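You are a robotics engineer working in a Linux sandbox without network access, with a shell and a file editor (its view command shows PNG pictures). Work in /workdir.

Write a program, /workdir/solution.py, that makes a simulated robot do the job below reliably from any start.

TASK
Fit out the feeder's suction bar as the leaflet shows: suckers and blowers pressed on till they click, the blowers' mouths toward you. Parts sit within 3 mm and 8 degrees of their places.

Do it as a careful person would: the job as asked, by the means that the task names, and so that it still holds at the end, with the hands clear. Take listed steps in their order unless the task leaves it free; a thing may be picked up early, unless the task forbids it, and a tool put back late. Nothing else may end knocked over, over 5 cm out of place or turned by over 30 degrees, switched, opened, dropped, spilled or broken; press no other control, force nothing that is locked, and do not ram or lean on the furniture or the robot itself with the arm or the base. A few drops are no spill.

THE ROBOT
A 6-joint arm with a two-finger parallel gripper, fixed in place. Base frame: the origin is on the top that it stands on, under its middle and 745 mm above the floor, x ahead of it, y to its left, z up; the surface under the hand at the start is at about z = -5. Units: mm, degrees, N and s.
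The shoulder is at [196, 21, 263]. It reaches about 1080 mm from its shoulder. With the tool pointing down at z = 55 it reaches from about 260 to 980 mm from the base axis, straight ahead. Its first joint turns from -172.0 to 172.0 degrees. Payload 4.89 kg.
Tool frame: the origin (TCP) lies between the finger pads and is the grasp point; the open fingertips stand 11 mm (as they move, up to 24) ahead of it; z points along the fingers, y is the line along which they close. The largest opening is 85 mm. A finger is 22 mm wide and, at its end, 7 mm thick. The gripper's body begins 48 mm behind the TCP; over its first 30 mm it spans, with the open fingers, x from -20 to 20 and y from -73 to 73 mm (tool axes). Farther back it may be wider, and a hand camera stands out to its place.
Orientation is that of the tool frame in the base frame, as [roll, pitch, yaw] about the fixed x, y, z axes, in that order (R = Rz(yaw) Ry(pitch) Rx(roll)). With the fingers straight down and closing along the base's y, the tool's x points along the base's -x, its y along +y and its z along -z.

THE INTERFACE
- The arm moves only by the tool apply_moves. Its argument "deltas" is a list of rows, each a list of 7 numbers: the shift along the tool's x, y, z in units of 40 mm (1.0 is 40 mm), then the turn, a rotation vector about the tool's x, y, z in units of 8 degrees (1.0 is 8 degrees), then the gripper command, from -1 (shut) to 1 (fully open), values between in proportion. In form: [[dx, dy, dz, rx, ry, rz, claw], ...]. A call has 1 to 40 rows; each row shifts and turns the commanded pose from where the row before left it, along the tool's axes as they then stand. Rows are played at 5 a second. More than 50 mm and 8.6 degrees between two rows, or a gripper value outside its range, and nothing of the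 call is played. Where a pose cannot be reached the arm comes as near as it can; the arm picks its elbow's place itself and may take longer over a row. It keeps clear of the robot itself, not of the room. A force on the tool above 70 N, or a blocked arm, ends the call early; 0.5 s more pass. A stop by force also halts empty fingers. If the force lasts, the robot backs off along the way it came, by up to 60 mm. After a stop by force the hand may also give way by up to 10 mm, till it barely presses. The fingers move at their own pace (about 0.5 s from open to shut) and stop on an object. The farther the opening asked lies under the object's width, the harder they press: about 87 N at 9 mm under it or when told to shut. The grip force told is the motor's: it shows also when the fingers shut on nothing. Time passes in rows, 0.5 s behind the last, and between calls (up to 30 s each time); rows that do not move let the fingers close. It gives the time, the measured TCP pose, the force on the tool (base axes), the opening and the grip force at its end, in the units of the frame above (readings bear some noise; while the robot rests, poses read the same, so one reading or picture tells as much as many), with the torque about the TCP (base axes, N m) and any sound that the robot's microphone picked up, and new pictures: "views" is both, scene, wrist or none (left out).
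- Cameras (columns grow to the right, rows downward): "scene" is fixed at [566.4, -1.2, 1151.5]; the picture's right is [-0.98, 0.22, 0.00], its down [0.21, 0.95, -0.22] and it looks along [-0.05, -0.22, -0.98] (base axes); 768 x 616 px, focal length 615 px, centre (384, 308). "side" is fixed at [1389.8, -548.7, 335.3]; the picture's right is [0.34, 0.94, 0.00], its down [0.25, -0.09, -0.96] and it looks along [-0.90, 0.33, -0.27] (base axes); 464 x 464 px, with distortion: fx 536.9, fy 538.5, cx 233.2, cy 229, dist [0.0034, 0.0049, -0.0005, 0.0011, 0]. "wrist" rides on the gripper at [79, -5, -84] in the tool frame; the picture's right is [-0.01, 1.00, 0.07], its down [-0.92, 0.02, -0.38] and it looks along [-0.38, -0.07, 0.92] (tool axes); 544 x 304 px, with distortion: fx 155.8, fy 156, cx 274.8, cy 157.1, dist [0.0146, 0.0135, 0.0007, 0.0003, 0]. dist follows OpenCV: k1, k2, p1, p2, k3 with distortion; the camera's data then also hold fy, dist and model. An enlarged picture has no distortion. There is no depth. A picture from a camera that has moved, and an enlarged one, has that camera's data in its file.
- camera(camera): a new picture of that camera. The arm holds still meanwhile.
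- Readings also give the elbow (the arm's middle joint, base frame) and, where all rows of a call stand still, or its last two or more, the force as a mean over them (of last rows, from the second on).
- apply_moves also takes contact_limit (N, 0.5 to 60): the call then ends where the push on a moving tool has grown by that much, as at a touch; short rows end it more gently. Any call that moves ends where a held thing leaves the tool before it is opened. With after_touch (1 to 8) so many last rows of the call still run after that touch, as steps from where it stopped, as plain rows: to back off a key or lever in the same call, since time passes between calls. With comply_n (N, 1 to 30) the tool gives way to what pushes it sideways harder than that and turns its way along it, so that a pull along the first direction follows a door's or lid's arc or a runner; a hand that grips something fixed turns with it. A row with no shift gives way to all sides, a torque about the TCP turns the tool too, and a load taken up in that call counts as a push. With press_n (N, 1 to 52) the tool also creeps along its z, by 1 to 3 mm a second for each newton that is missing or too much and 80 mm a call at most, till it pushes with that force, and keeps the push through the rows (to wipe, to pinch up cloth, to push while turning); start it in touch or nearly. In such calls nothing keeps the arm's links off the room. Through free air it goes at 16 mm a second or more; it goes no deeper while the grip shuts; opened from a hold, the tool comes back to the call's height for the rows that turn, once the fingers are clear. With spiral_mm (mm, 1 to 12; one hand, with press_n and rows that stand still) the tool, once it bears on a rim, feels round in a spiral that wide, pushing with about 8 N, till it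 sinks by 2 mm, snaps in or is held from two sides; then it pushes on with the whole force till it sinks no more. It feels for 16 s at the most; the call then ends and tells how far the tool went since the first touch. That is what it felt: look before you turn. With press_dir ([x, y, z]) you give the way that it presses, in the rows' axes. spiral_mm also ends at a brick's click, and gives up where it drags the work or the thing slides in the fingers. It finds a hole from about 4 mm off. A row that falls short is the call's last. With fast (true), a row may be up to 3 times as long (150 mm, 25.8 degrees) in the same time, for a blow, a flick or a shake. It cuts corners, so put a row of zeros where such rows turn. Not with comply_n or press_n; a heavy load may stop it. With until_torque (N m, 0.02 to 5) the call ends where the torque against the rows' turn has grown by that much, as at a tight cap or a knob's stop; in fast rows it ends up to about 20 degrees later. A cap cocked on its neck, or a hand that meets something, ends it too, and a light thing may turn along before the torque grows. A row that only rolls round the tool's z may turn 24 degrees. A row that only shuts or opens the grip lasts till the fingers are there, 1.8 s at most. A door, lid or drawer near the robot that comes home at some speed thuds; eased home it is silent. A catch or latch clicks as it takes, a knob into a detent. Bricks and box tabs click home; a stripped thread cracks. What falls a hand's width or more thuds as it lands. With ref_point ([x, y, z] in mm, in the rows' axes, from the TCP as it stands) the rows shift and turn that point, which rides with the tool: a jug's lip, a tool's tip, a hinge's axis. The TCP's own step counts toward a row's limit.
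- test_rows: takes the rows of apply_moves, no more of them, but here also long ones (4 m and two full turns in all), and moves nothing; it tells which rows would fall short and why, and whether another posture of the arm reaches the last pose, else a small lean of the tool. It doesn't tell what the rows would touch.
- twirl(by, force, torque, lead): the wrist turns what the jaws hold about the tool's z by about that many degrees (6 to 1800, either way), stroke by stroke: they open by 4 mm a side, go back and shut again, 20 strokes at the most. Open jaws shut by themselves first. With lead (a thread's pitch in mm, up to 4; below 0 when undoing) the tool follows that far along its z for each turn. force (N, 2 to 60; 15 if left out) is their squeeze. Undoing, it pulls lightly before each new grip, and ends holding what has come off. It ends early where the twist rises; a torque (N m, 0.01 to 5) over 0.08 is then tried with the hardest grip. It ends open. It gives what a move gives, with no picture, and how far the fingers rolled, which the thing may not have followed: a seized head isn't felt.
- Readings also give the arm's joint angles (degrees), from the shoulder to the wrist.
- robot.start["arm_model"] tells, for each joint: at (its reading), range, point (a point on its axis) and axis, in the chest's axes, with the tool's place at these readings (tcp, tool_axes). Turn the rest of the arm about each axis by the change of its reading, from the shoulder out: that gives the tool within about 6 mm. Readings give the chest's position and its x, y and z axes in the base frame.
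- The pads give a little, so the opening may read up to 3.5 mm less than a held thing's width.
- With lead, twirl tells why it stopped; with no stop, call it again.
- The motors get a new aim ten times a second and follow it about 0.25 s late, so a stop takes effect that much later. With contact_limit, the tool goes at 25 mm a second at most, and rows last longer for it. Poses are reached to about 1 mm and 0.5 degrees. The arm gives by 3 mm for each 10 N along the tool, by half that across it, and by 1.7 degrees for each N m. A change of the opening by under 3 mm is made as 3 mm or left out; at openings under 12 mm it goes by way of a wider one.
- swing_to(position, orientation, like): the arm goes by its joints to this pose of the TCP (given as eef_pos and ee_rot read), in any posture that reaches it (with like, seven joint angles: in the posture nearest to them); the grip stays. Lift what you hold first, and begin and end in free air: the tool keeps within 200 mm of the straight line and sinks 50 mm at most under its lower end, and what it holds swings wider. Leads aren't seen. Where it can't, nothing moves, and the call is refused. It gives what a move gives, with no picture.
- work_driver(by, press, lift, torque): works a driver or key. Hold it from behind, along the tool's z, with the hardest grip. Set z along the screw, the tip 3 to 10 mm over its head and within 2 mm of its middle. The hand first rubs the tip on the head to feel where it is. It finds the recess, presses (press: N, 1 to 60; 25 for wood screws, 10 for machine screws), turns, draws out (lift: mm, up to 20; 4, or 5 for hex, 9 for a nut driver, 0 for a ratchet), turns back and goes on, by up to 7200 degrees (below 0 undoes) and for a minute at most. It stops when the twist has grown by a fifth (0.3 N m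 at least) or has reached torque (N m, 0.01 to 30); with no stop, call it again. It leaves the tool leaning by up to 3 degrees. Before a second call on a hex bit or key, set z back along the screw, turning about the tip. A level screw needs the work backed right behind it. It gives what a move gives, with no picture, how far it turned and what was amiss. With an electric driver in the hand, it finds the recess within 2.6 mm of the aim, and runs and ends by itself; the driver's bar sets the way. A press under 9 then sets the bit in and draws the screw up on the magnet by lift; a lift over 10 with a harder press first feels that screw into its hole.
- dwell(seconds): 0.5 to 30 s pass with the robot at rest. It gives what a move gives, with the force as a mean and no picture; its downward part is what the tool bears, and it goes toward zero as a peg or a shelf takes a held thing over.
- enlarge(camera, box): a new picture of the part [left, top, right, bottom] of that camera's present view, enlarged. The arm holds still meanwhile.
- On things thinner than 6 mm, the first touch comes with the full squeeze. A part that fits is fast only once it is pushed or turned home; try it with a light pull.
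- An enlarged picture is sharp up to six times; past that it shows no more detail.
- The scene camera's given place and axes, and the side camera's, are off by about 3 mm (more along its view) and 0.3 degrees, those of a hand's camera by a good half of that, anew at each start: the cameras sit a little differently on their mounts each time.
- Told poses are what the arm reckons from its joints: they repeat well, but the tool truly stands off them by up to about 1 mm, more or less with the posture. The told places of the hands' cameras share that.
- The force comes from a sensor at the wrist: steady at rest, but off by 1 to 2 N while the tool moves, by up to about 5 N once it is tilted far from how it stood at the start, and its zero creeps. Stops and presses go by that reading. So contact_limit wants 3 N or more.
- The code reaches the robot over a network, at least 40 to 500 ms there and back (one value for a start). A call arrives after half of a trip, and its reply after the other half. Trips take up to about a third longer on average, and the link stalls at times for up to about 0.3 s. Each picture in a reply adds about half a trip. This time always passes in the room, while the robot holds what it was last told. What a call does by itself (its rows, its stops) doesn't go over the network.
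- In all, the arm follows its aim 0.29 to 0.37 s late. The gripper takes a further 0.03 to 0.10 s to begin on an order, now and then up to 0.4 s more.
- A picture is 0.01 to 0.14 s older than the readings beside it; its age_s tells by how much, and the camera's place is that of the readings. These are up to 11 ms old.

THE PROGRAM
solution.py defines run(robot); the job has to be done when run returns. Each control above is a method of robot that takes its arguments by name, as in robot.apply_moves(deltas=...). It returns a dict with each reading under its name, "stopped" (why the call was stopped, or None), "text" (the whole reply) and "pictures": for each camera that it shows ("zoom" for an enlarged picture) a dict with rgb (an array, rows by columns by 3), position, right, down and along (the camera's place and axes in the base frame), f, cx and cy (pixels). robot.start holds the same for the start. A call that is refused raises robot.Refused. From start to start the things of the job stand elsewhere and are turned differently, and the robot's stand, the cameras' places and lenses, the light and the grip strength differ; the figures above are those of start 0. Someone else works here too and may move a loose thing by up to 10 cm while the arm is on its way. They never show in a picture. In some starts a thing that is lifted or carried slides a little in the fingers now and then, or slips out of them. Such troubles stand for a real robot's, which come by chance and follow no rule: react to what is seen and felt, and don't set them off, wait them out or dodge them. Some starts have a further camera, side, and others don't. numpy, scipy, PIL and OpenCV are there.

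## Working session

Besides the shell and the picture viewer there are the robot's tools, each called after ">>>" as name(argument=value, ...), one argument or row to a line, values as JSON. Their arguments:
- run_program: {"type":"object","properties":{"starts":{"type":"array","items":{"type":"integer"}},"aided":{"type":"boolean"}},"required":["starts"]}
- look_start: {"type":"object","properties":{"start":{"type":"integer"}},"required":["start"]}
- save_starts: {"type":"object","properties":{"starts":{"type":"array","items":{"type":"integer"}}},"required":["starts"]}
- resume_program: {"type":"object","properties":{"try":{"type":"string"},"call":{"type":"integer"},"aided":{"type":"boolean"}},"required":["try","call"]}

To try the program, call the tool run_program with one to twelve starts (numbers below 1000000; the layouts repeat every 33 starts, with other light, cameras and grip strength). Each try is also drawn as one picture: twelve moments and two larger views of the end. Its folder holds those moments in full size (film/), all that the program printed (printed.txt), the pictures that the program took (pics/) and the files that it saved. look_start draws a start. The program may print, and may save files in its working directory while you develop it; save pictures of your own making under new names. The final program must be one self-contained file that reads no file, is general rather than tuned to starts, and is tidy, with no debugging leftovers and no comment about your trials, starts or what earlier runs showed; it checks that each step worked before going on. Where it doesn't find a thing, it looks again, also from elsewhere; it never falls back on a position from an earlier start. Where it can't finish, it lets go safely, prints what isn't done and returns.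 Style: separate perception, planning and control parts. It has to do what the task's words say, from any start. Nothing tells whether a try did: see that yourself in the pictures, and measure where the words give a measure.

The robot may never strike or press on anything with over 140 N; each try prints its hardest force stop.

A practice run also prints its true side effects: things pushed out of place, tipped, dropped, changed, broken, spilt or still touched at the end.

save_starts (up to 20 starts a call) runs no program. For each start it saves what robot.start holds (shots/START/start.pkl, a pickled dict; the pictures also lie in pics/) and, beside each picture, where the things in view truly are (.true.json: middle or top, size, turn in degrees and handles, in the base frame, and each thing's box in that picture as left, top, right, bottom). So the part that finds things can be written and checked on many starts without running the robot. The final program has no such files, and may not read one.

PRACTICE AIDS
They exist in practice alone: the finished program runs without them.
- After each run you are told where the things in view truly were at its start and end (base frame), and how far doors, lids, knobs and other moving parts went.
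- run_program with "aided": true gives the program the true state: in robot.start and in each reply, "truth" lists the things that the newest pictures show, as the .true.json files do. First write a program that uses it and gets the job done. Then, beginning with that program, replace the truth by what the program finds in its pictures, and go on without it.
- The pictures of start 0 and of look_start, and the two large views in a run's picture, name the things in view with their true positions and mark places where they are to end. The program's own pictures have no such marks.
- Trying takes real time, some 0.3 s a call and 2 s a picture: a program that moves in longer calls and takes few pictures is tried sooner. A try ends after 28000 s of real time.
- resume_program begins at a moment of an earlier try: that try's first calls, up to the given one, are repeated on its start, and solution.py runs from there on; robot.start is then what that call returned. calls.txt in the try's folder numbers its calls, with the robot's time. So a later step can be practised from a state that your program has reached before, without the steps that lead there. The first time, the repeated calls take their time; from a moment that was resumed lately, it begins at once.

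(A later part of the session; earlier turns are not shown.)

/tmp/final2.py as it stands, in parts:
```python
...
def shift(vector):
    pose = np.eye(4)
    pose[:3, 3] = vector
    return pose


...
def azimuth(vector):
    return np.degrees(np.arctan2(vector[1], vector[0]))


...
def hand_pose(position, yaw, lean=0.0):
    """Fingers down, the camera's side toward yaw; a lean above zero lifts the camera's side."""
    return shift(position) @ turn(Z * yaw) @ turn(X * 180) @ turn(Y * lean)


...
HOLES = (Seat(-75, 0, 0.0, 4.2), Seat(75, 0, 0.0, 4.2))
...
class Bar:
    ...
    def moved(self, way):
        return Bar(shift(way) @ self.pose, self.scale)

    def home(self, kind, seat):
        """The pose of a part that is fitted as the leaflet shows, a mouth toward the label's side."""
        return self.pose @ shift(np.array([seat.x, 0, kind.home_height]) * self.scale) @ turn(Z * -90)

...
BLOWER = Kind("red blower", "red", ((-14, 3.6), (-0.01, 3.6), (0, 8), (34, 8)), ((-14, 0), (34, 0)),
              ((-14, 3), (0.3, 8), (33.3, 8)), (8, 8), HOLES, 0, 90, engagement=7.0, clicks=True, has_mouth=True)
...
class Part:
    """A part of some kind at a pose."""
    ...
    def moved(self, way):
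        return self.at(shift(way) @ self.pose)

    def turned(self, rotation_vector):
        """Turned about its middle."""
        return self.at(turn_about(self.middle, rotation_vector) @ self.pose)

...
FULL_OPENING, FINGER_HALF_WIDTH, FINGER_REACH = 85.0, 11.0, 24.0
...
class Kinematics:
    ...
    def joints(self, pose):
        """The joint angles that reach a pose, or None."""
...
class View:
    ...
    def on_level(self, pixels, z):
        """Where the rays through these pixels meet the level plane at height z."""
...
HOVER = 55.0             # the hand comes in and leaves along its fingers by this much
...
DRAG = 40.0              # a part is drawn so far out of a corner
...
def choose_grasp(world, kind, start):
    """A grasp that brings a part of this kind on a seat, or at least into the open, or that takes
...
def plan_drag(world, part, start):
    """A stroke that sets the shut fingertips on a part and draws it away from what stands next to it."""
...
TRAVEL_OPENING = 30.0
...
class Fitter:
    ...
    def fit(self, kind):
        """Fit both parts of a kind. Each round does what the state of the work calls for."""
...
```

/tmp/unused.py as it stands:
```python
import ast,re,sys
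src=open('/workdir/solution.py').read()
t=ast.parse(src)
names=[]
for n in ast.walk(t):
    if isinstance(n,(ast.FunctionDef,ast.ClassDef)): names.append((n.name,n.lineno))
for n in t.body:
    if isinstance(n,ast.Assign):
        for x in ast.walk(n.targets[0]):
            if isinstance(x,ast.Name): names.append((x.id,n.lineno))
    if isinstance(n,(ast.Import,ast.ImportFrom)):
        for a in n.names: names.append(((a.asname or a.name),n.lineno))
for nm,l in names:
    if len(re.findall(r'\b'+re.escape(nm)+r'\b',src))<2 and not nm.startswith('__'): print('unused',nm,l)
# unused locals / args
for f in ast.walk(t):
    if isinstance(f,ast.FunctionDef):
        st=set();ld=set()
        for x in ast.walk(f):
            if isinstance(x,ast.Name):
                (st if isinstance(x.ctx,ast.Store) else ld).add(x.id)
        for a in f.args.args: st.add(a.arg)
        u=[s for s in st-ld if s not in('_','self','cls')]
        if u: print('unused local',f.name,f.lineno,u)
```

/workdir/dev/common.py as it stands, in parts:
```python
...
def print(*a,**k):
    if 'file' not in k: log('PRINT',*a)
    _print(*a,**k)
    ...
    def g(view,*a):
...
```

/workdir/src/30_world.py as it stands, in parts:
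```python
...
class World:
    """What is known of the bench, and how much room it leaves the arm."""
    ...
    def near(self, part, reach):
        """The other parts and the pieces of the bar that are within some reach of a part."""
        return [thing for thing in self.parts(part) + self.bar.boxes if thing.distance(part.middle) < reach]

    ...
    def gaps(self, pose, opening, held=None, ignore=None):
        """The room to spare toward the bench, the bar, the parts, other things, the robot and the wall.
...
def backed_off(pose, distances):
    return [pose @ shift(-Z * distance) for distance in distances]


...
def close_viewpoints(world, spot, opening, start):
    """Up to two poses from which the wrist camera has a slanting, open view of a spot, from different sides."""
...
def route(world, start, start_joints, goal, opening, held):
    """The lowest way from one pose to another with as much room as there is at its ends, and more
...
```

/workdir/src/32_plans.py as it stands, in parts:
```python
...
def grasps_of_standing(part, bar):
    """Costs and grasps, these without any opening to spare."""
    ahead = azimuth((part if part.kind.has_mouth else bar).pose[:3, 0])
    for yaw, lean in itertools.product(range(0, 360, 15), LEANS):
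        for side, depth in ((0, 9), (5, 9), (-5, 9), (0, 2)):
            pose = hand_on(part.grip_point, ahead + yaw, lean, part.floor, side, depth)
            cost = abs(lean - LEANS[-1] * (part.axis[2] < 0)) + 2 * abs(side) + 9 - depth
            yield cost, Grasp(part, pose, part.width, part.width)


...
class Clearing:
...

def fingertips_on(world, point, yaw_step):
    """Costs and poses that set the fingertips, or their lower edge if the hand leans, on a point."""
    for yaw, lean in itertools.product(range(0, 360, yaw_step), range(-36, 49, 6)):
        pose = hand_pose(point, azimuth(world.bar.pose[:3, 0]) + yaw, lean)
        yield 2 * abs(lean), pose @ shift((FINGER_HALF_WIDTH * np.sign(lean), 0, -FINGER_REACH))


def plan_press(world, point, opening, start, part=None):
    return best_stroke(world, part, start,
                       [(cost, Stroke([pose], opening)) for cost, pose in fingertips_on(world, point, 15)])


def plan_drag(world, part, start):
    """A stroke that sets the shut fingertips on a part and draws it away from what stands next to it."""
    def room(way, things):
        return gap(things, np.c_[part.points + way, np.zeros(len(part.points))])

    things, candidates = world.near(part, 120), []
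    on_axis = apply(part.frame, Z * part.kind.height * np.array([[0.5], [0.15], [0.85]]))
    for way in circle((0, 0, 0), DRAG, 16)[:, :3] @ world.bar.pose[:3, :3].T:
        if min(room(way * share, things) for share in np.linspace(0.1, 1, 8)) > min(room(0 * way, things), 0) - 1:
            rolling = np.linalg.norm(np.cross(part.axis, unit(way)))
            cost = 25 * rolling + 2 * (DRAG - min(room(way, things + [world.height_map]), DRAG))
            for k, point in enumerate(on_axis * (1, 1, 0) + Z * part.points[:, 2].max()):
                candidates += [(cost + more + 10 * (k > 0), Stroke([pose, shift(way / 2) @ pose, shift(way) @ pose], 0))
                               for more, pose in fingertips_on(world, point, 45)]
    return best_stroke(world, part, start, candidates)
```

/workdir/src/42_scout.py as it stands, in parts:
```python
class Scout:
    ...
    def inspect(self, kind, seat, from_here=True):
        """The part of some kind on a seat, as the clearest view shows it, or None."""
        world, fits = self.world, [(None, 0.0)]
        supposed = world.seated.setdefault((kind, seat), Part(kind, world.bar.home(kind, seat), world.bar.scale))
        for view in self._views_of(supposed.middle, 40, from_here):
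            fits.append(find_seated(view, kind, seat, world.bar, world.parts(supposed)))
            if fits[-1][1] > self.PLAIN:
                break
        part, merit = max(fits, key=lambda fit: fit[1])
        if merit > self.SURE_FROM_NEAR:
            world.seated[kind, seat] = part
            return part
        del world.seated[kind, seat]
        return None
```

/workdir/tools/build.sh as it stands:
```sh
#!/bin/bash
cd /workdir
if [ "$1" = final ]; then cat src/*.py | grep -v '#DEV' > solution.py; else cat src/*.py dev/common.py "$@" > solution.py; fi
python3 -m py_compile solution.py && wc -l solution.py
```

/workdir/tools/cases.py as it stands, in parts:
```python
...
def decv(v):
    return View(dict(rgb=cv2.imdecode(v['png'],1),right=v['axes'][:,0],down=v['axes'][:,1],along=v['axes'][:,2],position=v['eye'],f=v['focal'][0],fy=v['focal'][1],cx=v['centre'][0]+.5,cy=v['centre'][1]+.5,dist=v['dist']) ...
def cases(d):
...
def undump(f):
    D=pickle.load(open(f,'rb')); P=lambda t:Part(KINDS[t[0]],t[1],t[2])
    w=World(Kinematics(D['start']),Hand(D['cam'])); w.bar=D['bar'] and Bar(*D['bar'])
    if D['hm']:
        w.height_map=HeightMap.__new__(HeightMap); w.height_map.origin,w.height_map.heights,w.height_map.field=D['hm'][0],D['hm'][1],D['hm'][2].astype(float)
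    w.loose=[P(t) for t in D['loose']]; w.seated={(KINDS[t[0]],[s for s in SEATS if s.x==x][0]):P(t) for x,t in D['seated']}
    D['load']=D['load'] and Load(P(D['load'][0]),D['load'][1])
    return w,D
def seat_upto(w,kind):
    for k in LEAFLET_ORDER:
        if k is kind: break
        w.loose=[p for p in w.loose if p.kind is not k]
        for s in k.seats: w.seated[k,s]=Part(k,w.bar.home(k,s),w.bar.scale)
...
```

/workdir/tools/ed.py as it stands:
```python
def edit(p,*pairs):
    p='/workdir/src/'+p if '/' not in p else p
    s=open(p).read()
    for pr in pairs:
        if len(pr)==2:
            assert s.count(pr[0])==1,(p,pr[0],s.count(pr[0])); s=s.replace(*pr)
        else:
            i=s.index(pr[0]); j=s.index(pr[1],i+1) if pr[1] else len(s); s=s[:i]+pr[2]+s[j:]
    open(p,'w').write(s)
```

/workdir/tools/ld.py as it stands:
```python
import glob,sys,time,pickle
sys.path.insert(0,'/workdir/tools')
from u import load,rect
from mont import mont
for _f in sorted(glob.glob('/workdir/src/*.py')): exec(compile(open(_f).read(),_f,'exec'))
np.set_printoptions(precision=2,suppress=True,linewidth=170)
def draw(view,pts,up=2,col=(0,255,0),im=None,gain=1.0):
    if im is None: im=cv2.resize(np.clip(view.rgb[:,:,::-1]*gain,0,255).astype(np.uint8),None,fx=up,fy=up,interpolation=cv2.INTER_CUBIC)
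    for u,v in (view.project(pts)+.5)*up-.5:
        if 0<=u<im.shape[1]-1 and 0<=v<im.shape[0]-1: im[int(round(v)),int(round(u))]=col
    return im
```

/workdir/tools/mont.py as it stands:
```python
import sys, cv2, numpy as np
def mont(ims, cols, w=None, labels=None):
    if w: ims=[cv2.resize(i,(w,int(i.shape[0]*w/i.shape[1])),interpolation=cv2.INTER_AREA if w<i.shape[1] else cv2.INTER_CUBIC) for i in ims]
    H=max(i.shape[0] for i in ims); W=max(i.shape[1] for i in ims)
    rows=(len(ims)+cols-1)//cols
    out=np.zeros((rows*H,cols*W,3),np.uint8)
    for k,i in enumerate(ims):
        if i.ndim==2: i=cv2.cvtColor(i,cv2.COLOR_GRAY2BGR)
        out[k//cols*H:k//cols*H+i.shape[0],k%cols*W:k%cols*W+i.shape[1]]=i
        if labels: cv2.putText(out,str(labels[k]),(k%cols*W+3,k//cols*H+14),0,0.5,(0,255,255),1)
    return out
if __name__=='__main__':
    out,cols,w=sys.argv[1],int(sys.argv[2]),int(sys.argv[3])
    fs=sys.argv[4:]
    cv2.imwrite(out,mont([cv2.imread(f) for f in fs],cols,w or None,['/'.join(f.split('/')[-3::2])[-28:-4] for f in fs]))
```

```bash
cd /workdir && export OMP_NUM_THREADS=1 && grep -h "lead.*red" runs/055_start79/log.txt | head -4; grep -h "fetch red" -A3 runs/055_start79/log.txt; cat > /tmp/t2.py <<'EOF'
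exec(open('tools/ld.py').read()); exec(open('tools/cases.py').read())
w,D=undump(sys.argv[1]); rng=np.random.default_rng(int(sys.argv[2]))
seat_upto(w,BLOWER); p0=min(w.loose,key=lambda p:p.middle[0]); print(p0.middle,azimuth(p0.axis))
s=HOLES[0]; w.seated[BLOWER,s]=Part(BLOWER,w.bar.home(BLOWER,s),w.bar.scale)
pose=D['pose']
def ok(goal,op): return route(w,pose,w.kinematics.joints(pose),goal,op,None) is not None
for i in range(int(sys.argv[3])):
    p=p0.moved(rng.normal(0,3 if i<6 else 20,3)*(1,1,0)).turned(Z*(rng.normal(0,4) if i<6 else rng.uniform(0,360)))
    out=[p.middle[:2].round(),round(azimuth(p.axis))]
    for k in range(4):
        w.loose=[p]; g=choose_grasp(w,BLOWER,pose)
        if g: out+=['grasp',ok(g.hover,g.opening)]; break
        v=list(close_viewpoints(w,p.middle,TRAVEL_OPENING,pose)); out+=['views',[ok(q,30) for q in v]]
        st=plan_drag(w,p,pose)
        if st is None: out+=['NO DRAG']; break
        way=(st.poses[-1]-st.poses[0])[:3,3]; out+=['drag',way[:2].round(),ok(st.poses[0]@shift(-Z*HOVER),0)]; p=p.moved(way)
    print(*out,flush=True)
EOF
python3 /tmp/t2.py runs/065_start1003/dump1.pkl 1 20 > /tmp/a.txt 2>&1 & python3 /tmp/t2.py /tmp/dl/L13/dump1.pkl 2 20 > /tmp/b.txt 2>&1; wait; cat /tmp/a.txt /tmp/b.txt
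```

```text
   56    lead scene red [ 145. -354.] merit 0.67 
   56    lead wrist red [-109. -398.] merit 0.59 
  502 fetch red [ 142.1 -359.6    2.7] tilt 90 yaw 48 lean 40 w 31
  508       fit046 red sup 0.44 (True, 90)
  508    hover [ 140.5 -360.3    2.7] moved [-1.6 -0.7  0. ] merit 0.44 
  508 fetch red [ 140.5 -360.3    2.7] tilt 90 yaw 47 lean 40 w 31
  513       fit047 red sup 0.47 (True, 90)
  513    hover [ 140.3 -360.1    2.7] moved [-0.2  0.2  0. ] merit 0.47 
  521    grip 29.9 of 30.7, 20 N [-0.6  1.3 -1.6]
--
  614 fetch red [-114.2 -398.1    2.7] tilt 90 yaw 14 lean 46 w 15
  621       fit053 red sup 0.46 (True, 90)
  621    hover [-112.8 -398.5    2.7] moved [ 1.4 -0.5  0. ] merit 0.46 
  634    grip 15.0 of 14.9, 22 N [ 0.7  2.  -1.7]
--
  648 fetch red [ 400.6 -389.1    2.7] tilt 90 yaw 128 lean 58 w 31
  661       fit055 red sup 0.49 (True, 90)
  661    hover [ 401.1 -389.     2.7] moved [0.5 0.1 0. ] merit 0.49 ERR [-0.5 -0.2 -0.4] tilt 90/90 yaw 178/0.0
  674    grip 30.3 of 30.7, 22 N [-1.8 -0.   1.9]
[-111.74 -397.      2.19] 118.96611532441443
[-111. -395.] 114 grasp True
[-109. -396.] 121 grasp True
[-111. -396.] 121 grasp True
[-114. -397.] 121 grasp True
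[-112. -398.] 118 grasp True
[-112. -398.] 123 grasp True
[-166. -435.] -141 views [True, True] drag [-26. -31.] True views [] drag [36. 18.] False views [True, True] drag [-26. -31.] True views [True] drag [26. 31.] True
[-107. -393.] -17 grasp True
[-119. -356.] 133 views [True, True] NO DRAG
[-122. -430.] -10 grasp False
[-136. -411.] 61 grasp True
[-114. -395.] 172 grasp True
[-100. -379.] -172 views [True, True] NO DRAG
[ -97. -407.] 67 grasp True
[ -93. -397.] -142 grasp True
[-111. -392.] 60 views [True, True] NO DRAG
[-108. -406.] 49 views [True, True] drag [-26. -31.] True views [True, True] drag [-26. -31.] True views [True, True] drag [26. 31.] True views [True, True] drag [-26. -31.] True
[-145. -392.] 81 grasp True
[-128. -382.] 1 views [True, True] NO DRAG
[-119. -427.] -3 grasp True
[-116.14 -396.56    3.05] 117.34730163595198
[-116. -398.] 108 grasp True
[-111. -393.] 120 grasp True
[-115. -398.] 116 grasp True
[-117. -399.] 117 grasp True
[-115. -398.] 114 grasp True
[-114. -396.] 119 grasp True
[-136. -381.] 7 views [True, True] NO DRAG
[-151. -427.] 76 grasp True
[ -95. -382.] -96 grasp True
[-120. -379.] -85 views [True, True] NO DRAG
[-111. -361.] -63 views [True, True] NO DRAG
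[-127. -377.] -165 views [True, True] NO DRAG
[-154. -374.] -78 views [True] NO DRAG
[-113. -372.] 108 grasp True
[ -69. -391.] -172 views [True, True] drag [-26. -31.] True grasp True
[-103. -400.] 125 grasp True
[-103. -418.] -67 views [True, True] drag [ 18. -36.] True views [True, True] drag [ 18. -36.] True grasp True
[ -92. -395.] 27 views [True, True] drag [-12. -38.] True views [True, True] drag [-36. -18.] True views [True, True] drag [-36. -18.] True views [True, True] drag [36. 18.] False
[-131. -387.] 105 grasp True
[-134. -361.] 132 grasp True
```

```bash
cd /workdir && export OMP_NUM_THREADS=1 && cat > /tmp/t3.py <<'EOF'
exec(open('tools/ld.py').read()); exec(open('tools/cases.py').read())
w,D=undump('runs/065_start1003/dump1.pkl')
v=decv(D['views'][0]); 
im=cv2.imread('runs/064_start1003/film.png')
print(v.size)
for x0,y0 in ((35,0),(995,0),(35,200)):
    t=im[y0:y0+60,x0+120:x0+170].astype(int); m=(t[...,2]>t[...,1]*2.2)
    yy,xx=np.nonzero(m); px=np.array([xx.mean()+120.5,yy.mean()+.5])*v.size[1]/200-.5; print(len(xx),v.on_level(px,w.bar.bench_level+8))
seat_upto(w,BLOWER); p0=min(w.loose,key=lambda p:p.middle[0])
spot=v.on_level(px,w.bar.bench_level+8)
p=p0.moved((spot-p0.middle)*(1,1,0)); w.loose=[p]
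rows=[]
for yaw in range(0,360,15):
  for lean in range(-36,61,6):
    pose=hand_pose(p.middle+Z*8,yaw,lean)@shift((FINGER_HALF_WIDTH*np.sign(lean),0,-FINGER_REACH))
    g=np.min([w.gaps(q,0,ignore=p) for q in backed_off(pose,(0,20,55))],0); rows.append((g.min(),yaw,lean,g))
for r in sorted(rows,key=lambda r:-r[0])[:14]: print(r)
print(choose_grasp(w,BLOWER,D['pose']), [q[:3,3] for q in close_viewpoints(w,p.middle,30,D['pose'])])
cv2.imwrite('/tmp/a.png',v.rgb[:,:,::-1])
EOF
python3 /tmp/t3.py; cat dev/pole.py
```

```text
[768 616]
15 [-118.9  -397.96    2.77]
15 [-195.06 -338.13    2.77]
15 [-195.06 -338.13    2.77]
(np.float64(-9.719082822576375), 150, 60, array([14.  , 14.  , 14.  ,  9.1 , -9.72, 14.  ]))
(np.float64(-9.86103504266599), 150, 54, array([14.  , 14.  , 14.  , 20.4 , -9.86, 14.  ]))
(np.float64(-20.413856916385143), 135, 54, array([ 14.  ,  14.  ,  14.  ,  19.22, -20.41,  14.  ]))
(np.float64(-24.37385416748673), 165, 60, array([ 14.  ,  14.  ,  14.  ,  -4.47, -24.37,  14.  ]))
(np.float64(-24.940775880468372), 135, 60, array([ 14.  ,  14.  ,  14.  ,   4.65, -24.94,  14.  ]))
(np.float64(-25.16828641912518), 120, 54, array([ 14.  ,  14.  ,  14.  , -15.64, -25.17,  14.  ]))
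(np.float64(-27.970992952795797), 150, 48, array([ 14.  ,  14.  ,  14.  ,  22.64, -27.97,  14.  ]))
(np.float64(-29.507911291888547), 165, 54, array([ 14.  ,  14.  ,  14.  ,   7.31, -29.51,  14.  ]))
(np.float64(-33.37857147121627), 300, 6, array([ 14.  ,  14.  ,  14.  , -27.87, -33.38,  14.  ]))
(np.float64(-33.378571471216354), 120, -6, array([ 14.  ,  14.  ,  14.  , -27.87, -33.38,  14.  ]))
(np.float64(-33.588072251683506), 135, -6, array([ 14.  ,  14.  ,  14.  , -31.42, -33.59,  14.  ]))
(np.float64(-33.58807225168352), 315, 6, array([ 14.  ,  14.  ,  14.  , -31.42, -33.59,  14.  ]))
(np.float64(-33.76938624597396), 105, -6, array([ 14.  ,  14.  ,  14.  , -29.09, -33.77,  14.  ]))
(np.float64(-33.76938624597396), 285, 6, array([ 14.  ,  14.  ,  14.  , -29.09, -33.77,  14.  ]))
None []
def run(robot):
    arm=Arm(robot); k=arm.world.kinematics
    def test(poses):
        rows=[np.r_[apply(inverse(a), b[:3, 3]) / 40, rotation_between(a, b) / 8,1].tolist() for a,b in zip([arm.pose]+poses,poses)]
        r=robot.test_rows(deltas=rows); return r['text']
    for xy in ((0,-400),(-30,-400),(-50,-400),(-70,-400),(-90,-400),(-113,-399),(-160,-380),(-220,-340)):
        g=hand_pose((*xy,20),120)
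        poses=[hand_pose((100,-450,300),120),hand_pose((*xy,300),120),g]
        print(xy,k.joints(g),gap(STAND[2:3],k.links(k.joints(g))[2].balls()),test(poses))
    arm.nudge(Z*(450-arm.position[2]),30)
    print(arm.position,arm.joints)
    for lean in (50,75):
        pos=np.array([330,-380,450.])
        yaw=azimuth(np.array([-80,-170,0])-pos)
        g=hand_pose(pos,yaw,lean)
        print(k.joints(g),arm.world.gaps(g,85))
        try: arm.travel(g)
        except Setback as s: print(s)
        robot.camera(camera='wrist')
```

View /tmp/a.png

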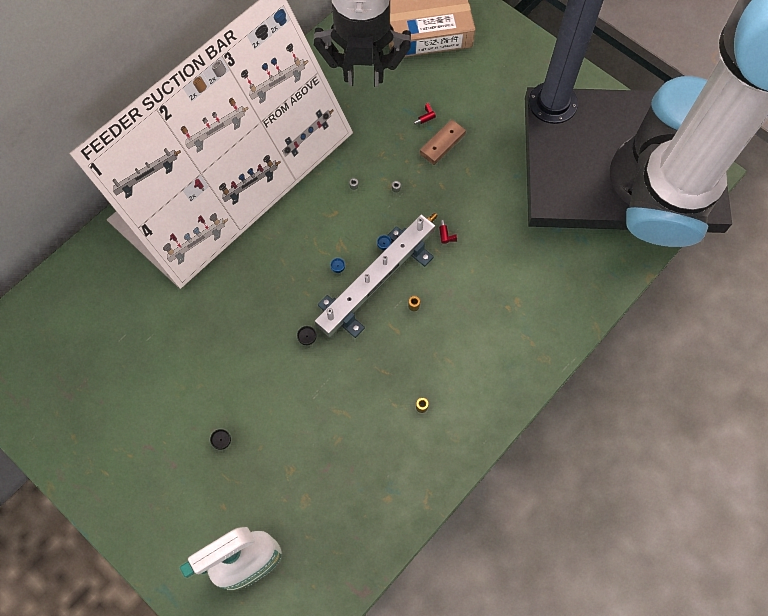

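```bash
cd /workdir && export OMP_NUM_THREADS=1 && cat > /tmp/e.py <<'EOF'
exec(open('/workdir/tools/ed.py').read())
edit('32_plans.py',
('''    things, candidates = world.near(part, 120), []
''','''    def hindrance(spot):
        """By how much the robot itself keeps an upright hand from a spot."""
        upright = hand_pose(spot + Z * FINGER_REACH, azimuth(world.kinematics.root - spot))
        return max(-world.gaps(upright, 0)[World.ROBOT], 0)

    things, candidates = world.near(part, 120), []
'''),
('''            cost = 25 * rolling + 2 * (DRAG - min(room(way, things + [world.height_map]), DRAG))
''','''            crowding = DRAG - min(room(way, things + [world.height_map]), DRAG)
            cost = 25 * rolling + 2 * crowding + 2 * hindrance(part.middle + way)
'''),
('fingertips_on(world, point, 45)','fingertips_on(world, point, 15)'))
s=open('/workdir/src/32_plans.py').read()
s=s.replace('fingertips_on(world, point, 15)','fingertips_on(world, point)').replace('def fingertips_on(world, point, yaw_step):','def fingertips_on(world, point):').replace('range(0, 360, yaw_step)','range(0, 360, 15)')
open('/workdir/src/32_plans.py','w').write(s)
EOF
python3 /tmp/e.py; grep -n "fingertips_on" src/*.py; (time python3 /tmp/t2.py runs/065_start1003/dump1.pkl 1 20) > /tmp/a.txt 2>&1 & python3 /tmp/t2.py /tmp/dl/L13/dump1.pkl 2 20 > /tmp/b.txt 2>&1; wait; cat /tmp/a.txt /tmp/b.txt | grep -v "[0-9] grasp True"
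```

```text
src/32_plans.py:313:def fingertips_on(world, point):
src/32_plans.py:322:                       [(cost, Stroke([pose], opening)) for cost, pose in fingertips_on(world, point)])
src/32_plans.py:344:                               for more, pose in fingertips_on(world, point)]
[-111.74 -397.      2.19] 118.96611532441443
[-166. -435.] -141 views [True, True] drag [-26. -31.] True views [] drag [-12. -38.] False views [] drag [-26. -31.] False views [] drag [-26. -31.] False
[-119. -356.] 133 views [True, True] drag [-26. -31.] True grasp True
[-122. -430.] -10 grasp False
[-100. -379.] -172 views [True, True] drag [-36. -18.] True views [True, True] drag [-40.  -3.] True views [] drag [-12. -38.] True grasp False
[-111. -392.] 60 views [True, True] drag [  3. -40.] True grasp True
[-108. -406.] 49 views [True, True] drag [  3. -40.] True views [True, True] drag [ 31. -26.] True views [True, True] drag [40.  3.] True views [True, True] drag [ 38. -12.] True
[-128. -382.] 1 views [True, True] drag [-36. -18.] True views [True] drag [-26. -31.] True grasp False

real	6m5.217s
user	6m2.039s
sys	0m0.088s
[-116.14 -396.56    3.05] 117.34730163595198
[-136. -381.] 7 views [True, True] drag [-26. -31.] True views [True] drag [ 31. -26.] True grasp True
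[-120. -379.] -85 views [True, True] drag [  3. -40.] True views [True, True] drag [  3. -40.] True grasp True
[-111. -361.] -63 views [True, True] drag [-26. -31.] True views [True, True] drag [ 18. -36.] True views [True, True] drag [ 18. -36.] True views [True, True] drag [ 31. -26.] True
[-127. -377.] -165 views [True, True] drag [-36. -18.] True views [True] drag [-26. -31.] True views [] drag [26. 31.] False views [True] drag [-26. -31.] True
[-154. -374.] -78 views [True] drag [-12. -38.] True views [True] drag [12. 38.] True views [True] drag [-12. -38.] True views [True] drag [12. 38.] True
[ -69. -391.] -172 views [True, True] drag [  3. -40.] True grasp True
[-103. -418.] -67 views [True, True] drag [ 18. -36.] True views [True, True] drag [ 31. -26.] True grasp True
[ -92. -395.] 27 views [True, True] drag [-12. -38.] True views [True, True] drag [ 18. -36.] True views [True, True] drag [ 38. -12.] True grasp True
```

```bash
cd /workdir && tools/build.sh
```

```text
2507 solution.py
```

>>> run_program(
  starts=[1003,1024,1000,1036],
)

```text
start 1003: the program ran to its end; ended at 931 s after 553 calls; force stops 0; side effects: none; picture: runs/066_start1003/film.png
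truly, at the start (base frame, mm): 
truly, at the end (base frame, mm): 
long brass sleeve: stopped in row 7: the held thing left the tool; the commanded pose is now the measured one
a long brass sleeve slipped out of the fingers
short steel sleeve: stopped in row 4: the held thing left the tool; the commanded pose is now the measured one
a short steel sleeve slipped out of the fingers
big black sucker: stopped in row 15: the held thing left the tool; the commanded pose is now the measured one
a big black sucker slipped out of the fingers
the suction bar is fitted out

start 1024: the program ran to its end; ended at 807 s after 470 calls; force stops 1, the hardest at 70 N; side effects: none; picture: runs/066_start1024/film.png
truly, at the start (base frame, mm): long brass sleeve middle [589.0, -95.0, 5.0], turned -53.0 degrees; short steel sleeve middle [341.0, 175.0, 0.0], turned -106.0 degrees; long brass sleeve middle [414.0, -93.0, 5.0], turned 117.0 degrees; short steel sleeve middle [423.0, 121.0, 0.0], turned 38.0 degrees; big black sucker middle [-11.0, 399.0, 3.0], turned -109.0 degrees; small blue sucker middle [260.0, -16.0, 3.0], turned -54.0 degrees; red blower middle [494.0, -239.0, 1.0], turned 135.0 degrees; big black sucker middle [137.0, 280.0, 3.0], turned -18.0 degrees; small blue sucker middle [442.0, 159.0, 3.0], turned 64.0 degrees; red blower middle [339.0, -77.0, 1.0], turned 141.0 degrees; leaflet middle [433.0, 377.0, 115.0], turned -30.0 degrees; spray powder carton middle [708.0, 145.0, 92.0], turned -148.0 degrees
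truly, at the end (base frame, mm): long brass sleeve middle [422.0, -5.0, 51.0], turned -53.0 degrees; short steel sleeve middle [347.0, 62.0, 46.0], turned -134.0 degrees; long brass sleeve middle [236.0, 159.0, 51.0], turned 164.0 degrees; short steel sleeve middle [310.0, 94.0, 46.0], turned 4.0 degrees; big black sucker middle [235.0, 159.0, 75.0], turned 174.0 degrees; small blue sucker middle [347.0, 61.0, 65.0], turned -21.0 degrees; red blower middle [380.0, 22.0, 48.0], turned -39.0 degrees; big black sucker middle [422.0, -4.0, 75.0], turned -97.0 degrees; small blue sucker middle [310.0, 94.0, 65.0], turned -123.0 degrees; red blower middle [268.0, 120.0, 49.0], turned -42.0 degrees; spray powder carton middle [708.0, 145.0, 92.0], turned -148.0 degrees; drilled block middle [656.0, -51.0, 12.0], turned -85.0 degrees; leaflet middle [433.0, 377.0, 115.0], turned -30.0 degrees
the suction bar is fitted out

start 1000: the program ran to its end; ended at 1138 s after 675 calls; force stops 0; side effects: none; picture: runs/066_start1000/film.png
truly, at the start (base frame, mm): long brass sleeve middle [254.0, -468.0, 4.0], turned 58.0 degrees; short steel sleeve middle [315.0, -744.0, -1.0], turned 6.0 degrees; long brass sleeve middle [515.0, -571.0, 4.0], turned 143.0 degrees; short steel sleeve middle [134.0, -232.0, -1.0], turned 85.0 degrees; big black sucker middle [369.0, -140.0, 2.0], turned 58.0 degrees; small blue sucker middle [260.0, -217.0, 2.0], turned 95.0 degrees; red blower middle [425.0, -721.0, 0.0], turned -118.0 degrees; big black sucker middle [188.0, -323.0, 2.0], turned -116.0 degrees; small blue sucker middle [457.0, -618.0, 2.0], turned 28.0 degrees; red blower middle [493.0, -481.0, 0.0], turned -81.0 degrees; leaflet middle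 [630.0, -290.0, 133.0], turned -84.0 degrees
truly, at the end (base frame, mm): long brass sleeve middle [320.0, -331.0, 49.0], turned 88.0 degrees; short steel sleeve middle [350.0, -476.0, 44.0], turned 21.0 degrees; long brass sleeve middle [370.0, -573.0, 49.0], turned 143.0 degrees; short steel sleeve middle [339.0, -429.0, 44.0], turned 84.0 degrees; big black sucker middle [370.0, -573.0, 73.0], turned 29.0 degrees; small blue sucker middle [340.0, -428.0, 63.0], turned 68.0 degrees; red blower middle [352.0, -526.0, 46.0], turned -79.0 degrees; big black sucker middle [319.0, -332.0, 73.0], turned -102.0 degrees; small blue sucker middle [350.0, -477.0, 63.0], turned 29.0 degrees; red blower middle [322.0, -382.0, 46.0], turned -79.0 degrees; tall can with yellow ink middle [205.0, -873.0, 67.0], turned 75.0 degrees; drilled block middle [560.0, -754.0, 0.0], turned -65.0 degrees; leaflet middle [630.0, -290.0, 133.0], turned -84.0 degrees
short steel sleeve: stopped in row 8: the held thing left the tool; the commanded pose is now the measured one
a short steel sleeve slipped out of the fingers
red blower: the fingers did not get hold of it
red blower: stopped in row 13: the held thing left the tool; the commanded pose is now the measured one
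a red blower slipped out of the fingers
a red blower slipped out of the fingers
the suction bar is fitted out

start 1036: the program ran to its end; ended at 846 s after 519 calls; force stops 0; side effects: none; picture: runs/066_start1036/film.png
truly, at the start (base frame, mm): 
truly, at the end (base frame, mm): 
the suction bar is fitted out
```

```bash
cd /workdir && for s in 1003 1036 1024 1000; do echo == $s; grep -E "review|END" runs/066_start$s/log.txt; done; grep -v "fit[0-9]\|held \|lead\|load" runs/066_start1000/log.txt | awk '/fetch red/{f=1} f' | cut -c1-150 | head -90
```

```text
== 1003
  918 review black height 0.1 angle -0.0 
  921 review black height 0.7 angle -0.0 
  923 review blue height -0.3 angle 0.0 
  925 review blue height 0.9 angle -0.0 
  927 review red height 0.5 angle -2.6 
  929 review red height 0.4 angle -2.0 
  931 END clicks 6 rss (277, (-1, -1), (-1, -1))
== 1036
  829 review black height 0.5 angle 0.0 
  835 review black height 0.2 angle 0.0 
  838 review blue height 0.5 angle 0.0 
  839 review blue height 0.5 angle -0.0 
  841 review red height -0.2 angle -0.6 
  843 review red height -0.4 angle -0.4 
  846 END clicks 6 rss (247, (-1, -1), (-1, -1))
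== 1024
  793 review black height 0.7 angle -0.0 
  796 review black height 0.5 angle -0.0 
  798 review blue height 0.7 angle -0.0 
  800 review blue height 0.8 angle -0.0 
  802 review red height 1.2 angle 1.3 
  805 review red height 0.2 angle -2.2 
  807 END clicks 6 rss (243, (-1, -1), (-1, -1))
== 1000
 1126 review black height 0.0 angle -0.0 
 1128 review black height -0.2 angle -0.0 
 1130 review blue height -0.1 angle 0.0 
 1132 review blue height -0.1 angle 0.0 
 1134 review red height -0.5 angle 1.7 
 1136 review red height -0.2 angle 2.3 
 1138 END clicks 6 rss (245, (-1, -1), (-1, -1))
  630 fetch red [ 499.4 -487.1   -1.5] tilt 90 yaw 176 lean 52 w 47
  644    hover [ 500.6 -488.2   -1.5] moved [ 1.3 -1.2  0. ] merit 0.56 
  661    grip 30.3 of 47.4, 0 N [ 0.2 -1.2 -0.3]
  664 PRINT red blower: the fingers did not get hold of it
  664 fetch red [ 500.6 -488.2   -1.5] tilt 90 yaw 176 lean 52 w 47
  675    hover [ 491.3 -472.6   -1.5] moved [-9.4 15.6  0. ] merit 0.45 
  675 fetch red [ 491.3 -472.6   -1.5] tilt 90 yaw -45 lean -20 w 47
  693    hover [ 492.  -471.1   -1.5] moved [0.8 1.5 0. ] merit 0.55 
  706    grip 47.3 of 47.4, 16 N [ 0.3 -0.1  2.1]
  708 deliver BENCH yaw -57 lean 58 descent 45.0
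  715 PRINT a red blower slipped out of the fingers
  715 fetch red [ 426.4 -729.    -1.5] tilt 90 yaw 49 lean -10 w 33
  742    hover [ 427.3 -730.8   -1.5] moved [ 0.8 -1.9  0. ] merit 0.70 
  752    grip 32.0 of 32.6, 16 N [ 0.1 -0.8  0.5]
  754 PRINT a red blower slipped out of the fingers
  759 fetch red [ 411.6 -683.7   -1.5] tilt 90 yaw 97 lean -10 w 33
  781    hover [ 412.2 -683.7   -1.5] moved [0.5 0.  0. ] merit 0.72 
  792    grip 32.0 of 32.6, 16 N [-0.4 -0.2  0.2]
  793 deliver BENCH yaw -42 lean -10 descent 45.0
  817    hover [403.1 -48.2  -1.5] moved [ 0.5 -0.1 -0.3] merit 0.78 
  817 fetch red [403.1 -48.2  -1.5] tilt 90 yaw 139 lean 58 w 33
  827    hover [402.9 -47.8  -1.5] moved [-0.2  0.4  0. ] merit 0.76 
  840    grip 32.3 of 32.6, 16 N [ 1.4  0.6 -0.2]
  842 deliver 75 yaw -165 lean -32 descent 38.8
  850    aim: bar [ 0.  -0.2  0. ] hand [-0.1  0.7  0.1] [ 0.6 -0.   0.9]
  866    pushed 13, -3.0 over floor
  873    dab [0. 0. 0.] touch 2.8 now 9.8 side [ 0.5 -0.7]
  873    depth 9.8 side [ 0.8 -0.7] F [-2.   0.4  1.5] grip 32.0 24
  877    seated: height 5.9 angle 162.4 
  877 twist 162 yaw 108 lean 0
  891    twisted, grip 15.6 [-0.1  0.1  3.1] None
  895    seated: height 4.6 angle 1.1 
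  895 press yaw -90 lean 0
  946    !! ['heard: snap'] 
  946    jab 43
  946    pressed: borne False felt height 4.7 side [ 0.7 -0. ]
  949    seated: height -1.4 angle 1.1 
  949 fetch red [ 557.6 -634.6   -1.5] tilt 90 yaw -35 lean -30 w 33
  968    hover [ 559.4 -635.2   -1.5] moved [ 1.9 -0.6 -0. ] merit 0.84 
  981    grip 32.0 of 32.6, 16 N [ 1.3 -0.7 -0.2]
  983 deliver BENCH yaw 33 lean -30 descent 45.0
 1006    hover [ 158.  -419.6   -1.5] moved [-0.1  1.  -1.3] merit 0.82 
 1006 fetch red [ 158.  -419.6   -1.5] tilt 90 yaw -146 lean 58 w 33
 1015    hover [ 157.7 -420.    -1.5] moved [-0.3 -0.4  0. ] merit 0.80 
 1028    grip 32.3 of 32.6, 16 N [-0.6 -2.3 -0.8]
 1029 deliver -75 yaw -15 lean -32 descent 38.8
 1036    aim: bar [0.4 0.4 0. ] hand [-0.3  1.1  0.3] [ 1.5 -0.   2.4]
 1038    aim: bar [0.3 0.6 0. ] hand [-0.3  0.2 -0.1] [0.3 0.  0.5]
 1056    pushed 7, -0.8 over floor
 1060    dab [0. 0. 0.] touch 3.2 now 7.8 side [-0.1 -0.5]
 1060    depth 7.5 side [ 0.2 -0.6] F [ 1.4 -1.6  0.3] grip 32.0 25
 1064    seated: height 6.1 angle 11.7 
 1064 twist 12 yaw -102 lean 0
 1080    twisted, grip 15.6 [ 0.9 -0.8  0.4] None
 1084    seated: height 6.1 angle -0.1 
 1084 press yaw -90 lean 0
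 1121    !! ['heard: snap'] 
 1121    jab 31
 1121    pressed: borne False felt height 1.9 side [0.6 0.3]
 1124    seated: height -1.3 angle 0.4 
 1126 review black height 0.0 angle -0.0 
 1128 review black height -0.2 angle -0.0 
 1130 review blue height -0.1 angle 0.0 
 1132 review blue height -0.1 angle 0.0 
 1134 review red height -0.5 angle 1.7 
 1136 review red height -0.2 angle 2.3 
 1138 END clicks 6 rss (245, (-1, -1), (-1, -1))
 1138 PRINT the suction bar is fitted out
```

View /workdir/runs/066_start1003/film.png

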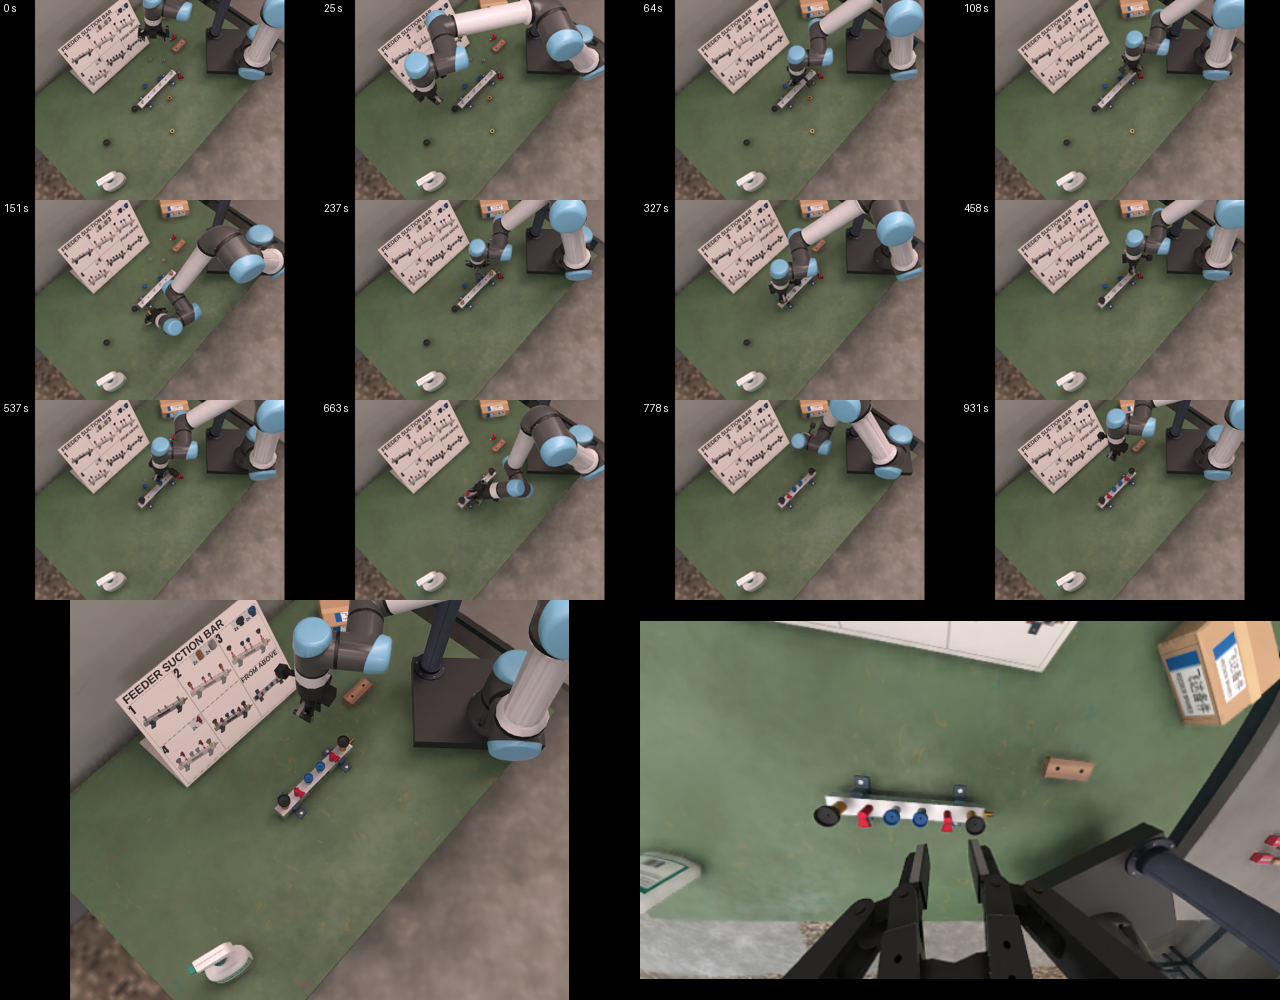

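```bash
cd /workdir && cat > /tmp/e.py <<'EOF'
exec(open('/workdir/tools/ed.py').read())
edit('42_scout.py',
('''        """The part of some kind on a seat, as the clearest view shows it, or None."""
        world, fits = self.world, [(None, 0.0)]
''','''        """The part of some kind on a seat as the clearest view shows it, or None. Unseen, it stays as it was known."""
        world, fits = self.world, []
'''),
('''        part, merit = max(fits, key=lambda fit: fit[1])
        if merit > self.SURE_FROM_NEAR:
            world.seated''','''        part, merit = max(fits, key=lambda fit: fit[1], default=(supposed, self.PLAIN))
        if merit > self.SURE_FROM_NEAR:
            world.seated'''))
EOF
python3 /tmp/e.py; tools/build.sh final && awk 'length>120' solution.py; python3 /tmp/unused.py; grep -n -E "DEV|[^.]log\(|dump|pickle|open\(|[tT]ruth|TRUTH" solution.py; diff /tmp/final2.py solution.py; cp solution.py /tmp/final3.py
```

```text
2407 solution.py
1290c1290
<                   for yaw in range(0, 360, 30) for lean in (-20, 0, 20) for distance in (115, 160)]
---
>                   for yaw in range(0, 360, 30) for lean in (-20, 0, 20, -36, 40) for distance in (115, 160)]
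1668c1668
< def fingertips_on(world, point, yaw_step):
---
> def fingertips_on(world, point):
1670c1670
<     for yaw, lean in itertools.product(range(0, 360, yaw_step), range(-36, 49, 6)):
---
>     for yaw, lean in itertools.product(range(0, 360, 15), range(-36, 49, 6)):
1677c1677
<                        [(cost, Stroke([pose], opening)) for cost, pose in fingertips_on(world, point, 15)])
---
>                        [(cost, Stroke([pose], opening)) for cost, pose in fingertips_on(world, point)])
1684a1685,1689
>     def hindrance(spot):
>         """By how much the robot itself keeps an upright hand from a spot."""
>         upright = hand_pose(spot + Z * FINGER_REACH, azimuth(world.kinematics.root - spot))
>         return max(-world.gaps(upright, 0)[World.ROBOT], 0)
> 
1690c1695,1696
<             cost = 25 * rolling + 2 * (DRAG - min(room(way, things + [world.height_map]), DRAG))
---
>             crowding = DRAG - min(room(way, things + [world.height_map]), DRAG)
>             cost = 25 * rolling + 2 * crowding + 2 * hindrance(part.middle + way)
1693c1699
<                                for more, pose in fingertips_on(world, point, 45)]
---
>                                for more, pose in fingertips_on(world, point)]
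1888a1895
>     PLAIN = 0.5          # the merit of a fit that needs no second look
2042c2049
<         world = self.world
---
>         world, view = self.world, None
2052c2059
<         raise Setback("it is not where it was seen")
---
>         raise Setback("it is not where it was seen") if view else NoRoom("the camera cannot get near it")
2066,2067c2073,2074
<         """The part of some kind on a seat, or None."""
<         world = self.world
---
>         """The part of some kind on a seat as the clearest view shows it, or None. Unseen, it stays as it was known."""
>         world, fits = self.world, []
2070,2073c2077,2083
<             part, merit = find_seated(view, kind, seat, world.bar, world.parts(supposed))
<             if merit > self.SURE_FROM_NEAR:
<                 world.seated[kind, seat] = part
<                 return part
---
>             fits.append(find_seated(view, kind, seat, world.bar, world.parts(supposed)))
>             if fits[-1][1] > self.PLAIN:
>                 break
>         part, merit = max(fits, key=lambda fit: fit[1], default=(supposed, self.PLAIN))
>         if merit > self.SURE_FROM_NEAR:
>             world.seated[kind, seat] = part
>             return part
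2310,2311c2320,2321
<     def _check(self, kind, seat):
<         if self.scout.inspect(kind, seat) is None:
---
>     def _check(self, kind, seat, from_here=True):
>         if self.scout.inspect(kind, seat, from_here) is None:
2317,2320c2327,2334
<         if fault == "turned":
<             self._twist(part, self.world.bar.misfit(part, seat)[1])
<         elif self._press(part, seat):
<             self.pressed.add((kind, seat))
---
>         try:
>             if fault == "turned":
>                 self._twist(part, self.world.bar.misfit(part, seat)[1])
>             elif self._press(part, seat):
>                 self.pressed.add((kind, seat))
>         except Setback:
>             self._check(kind, seat, from_here=False)
>             raise
```

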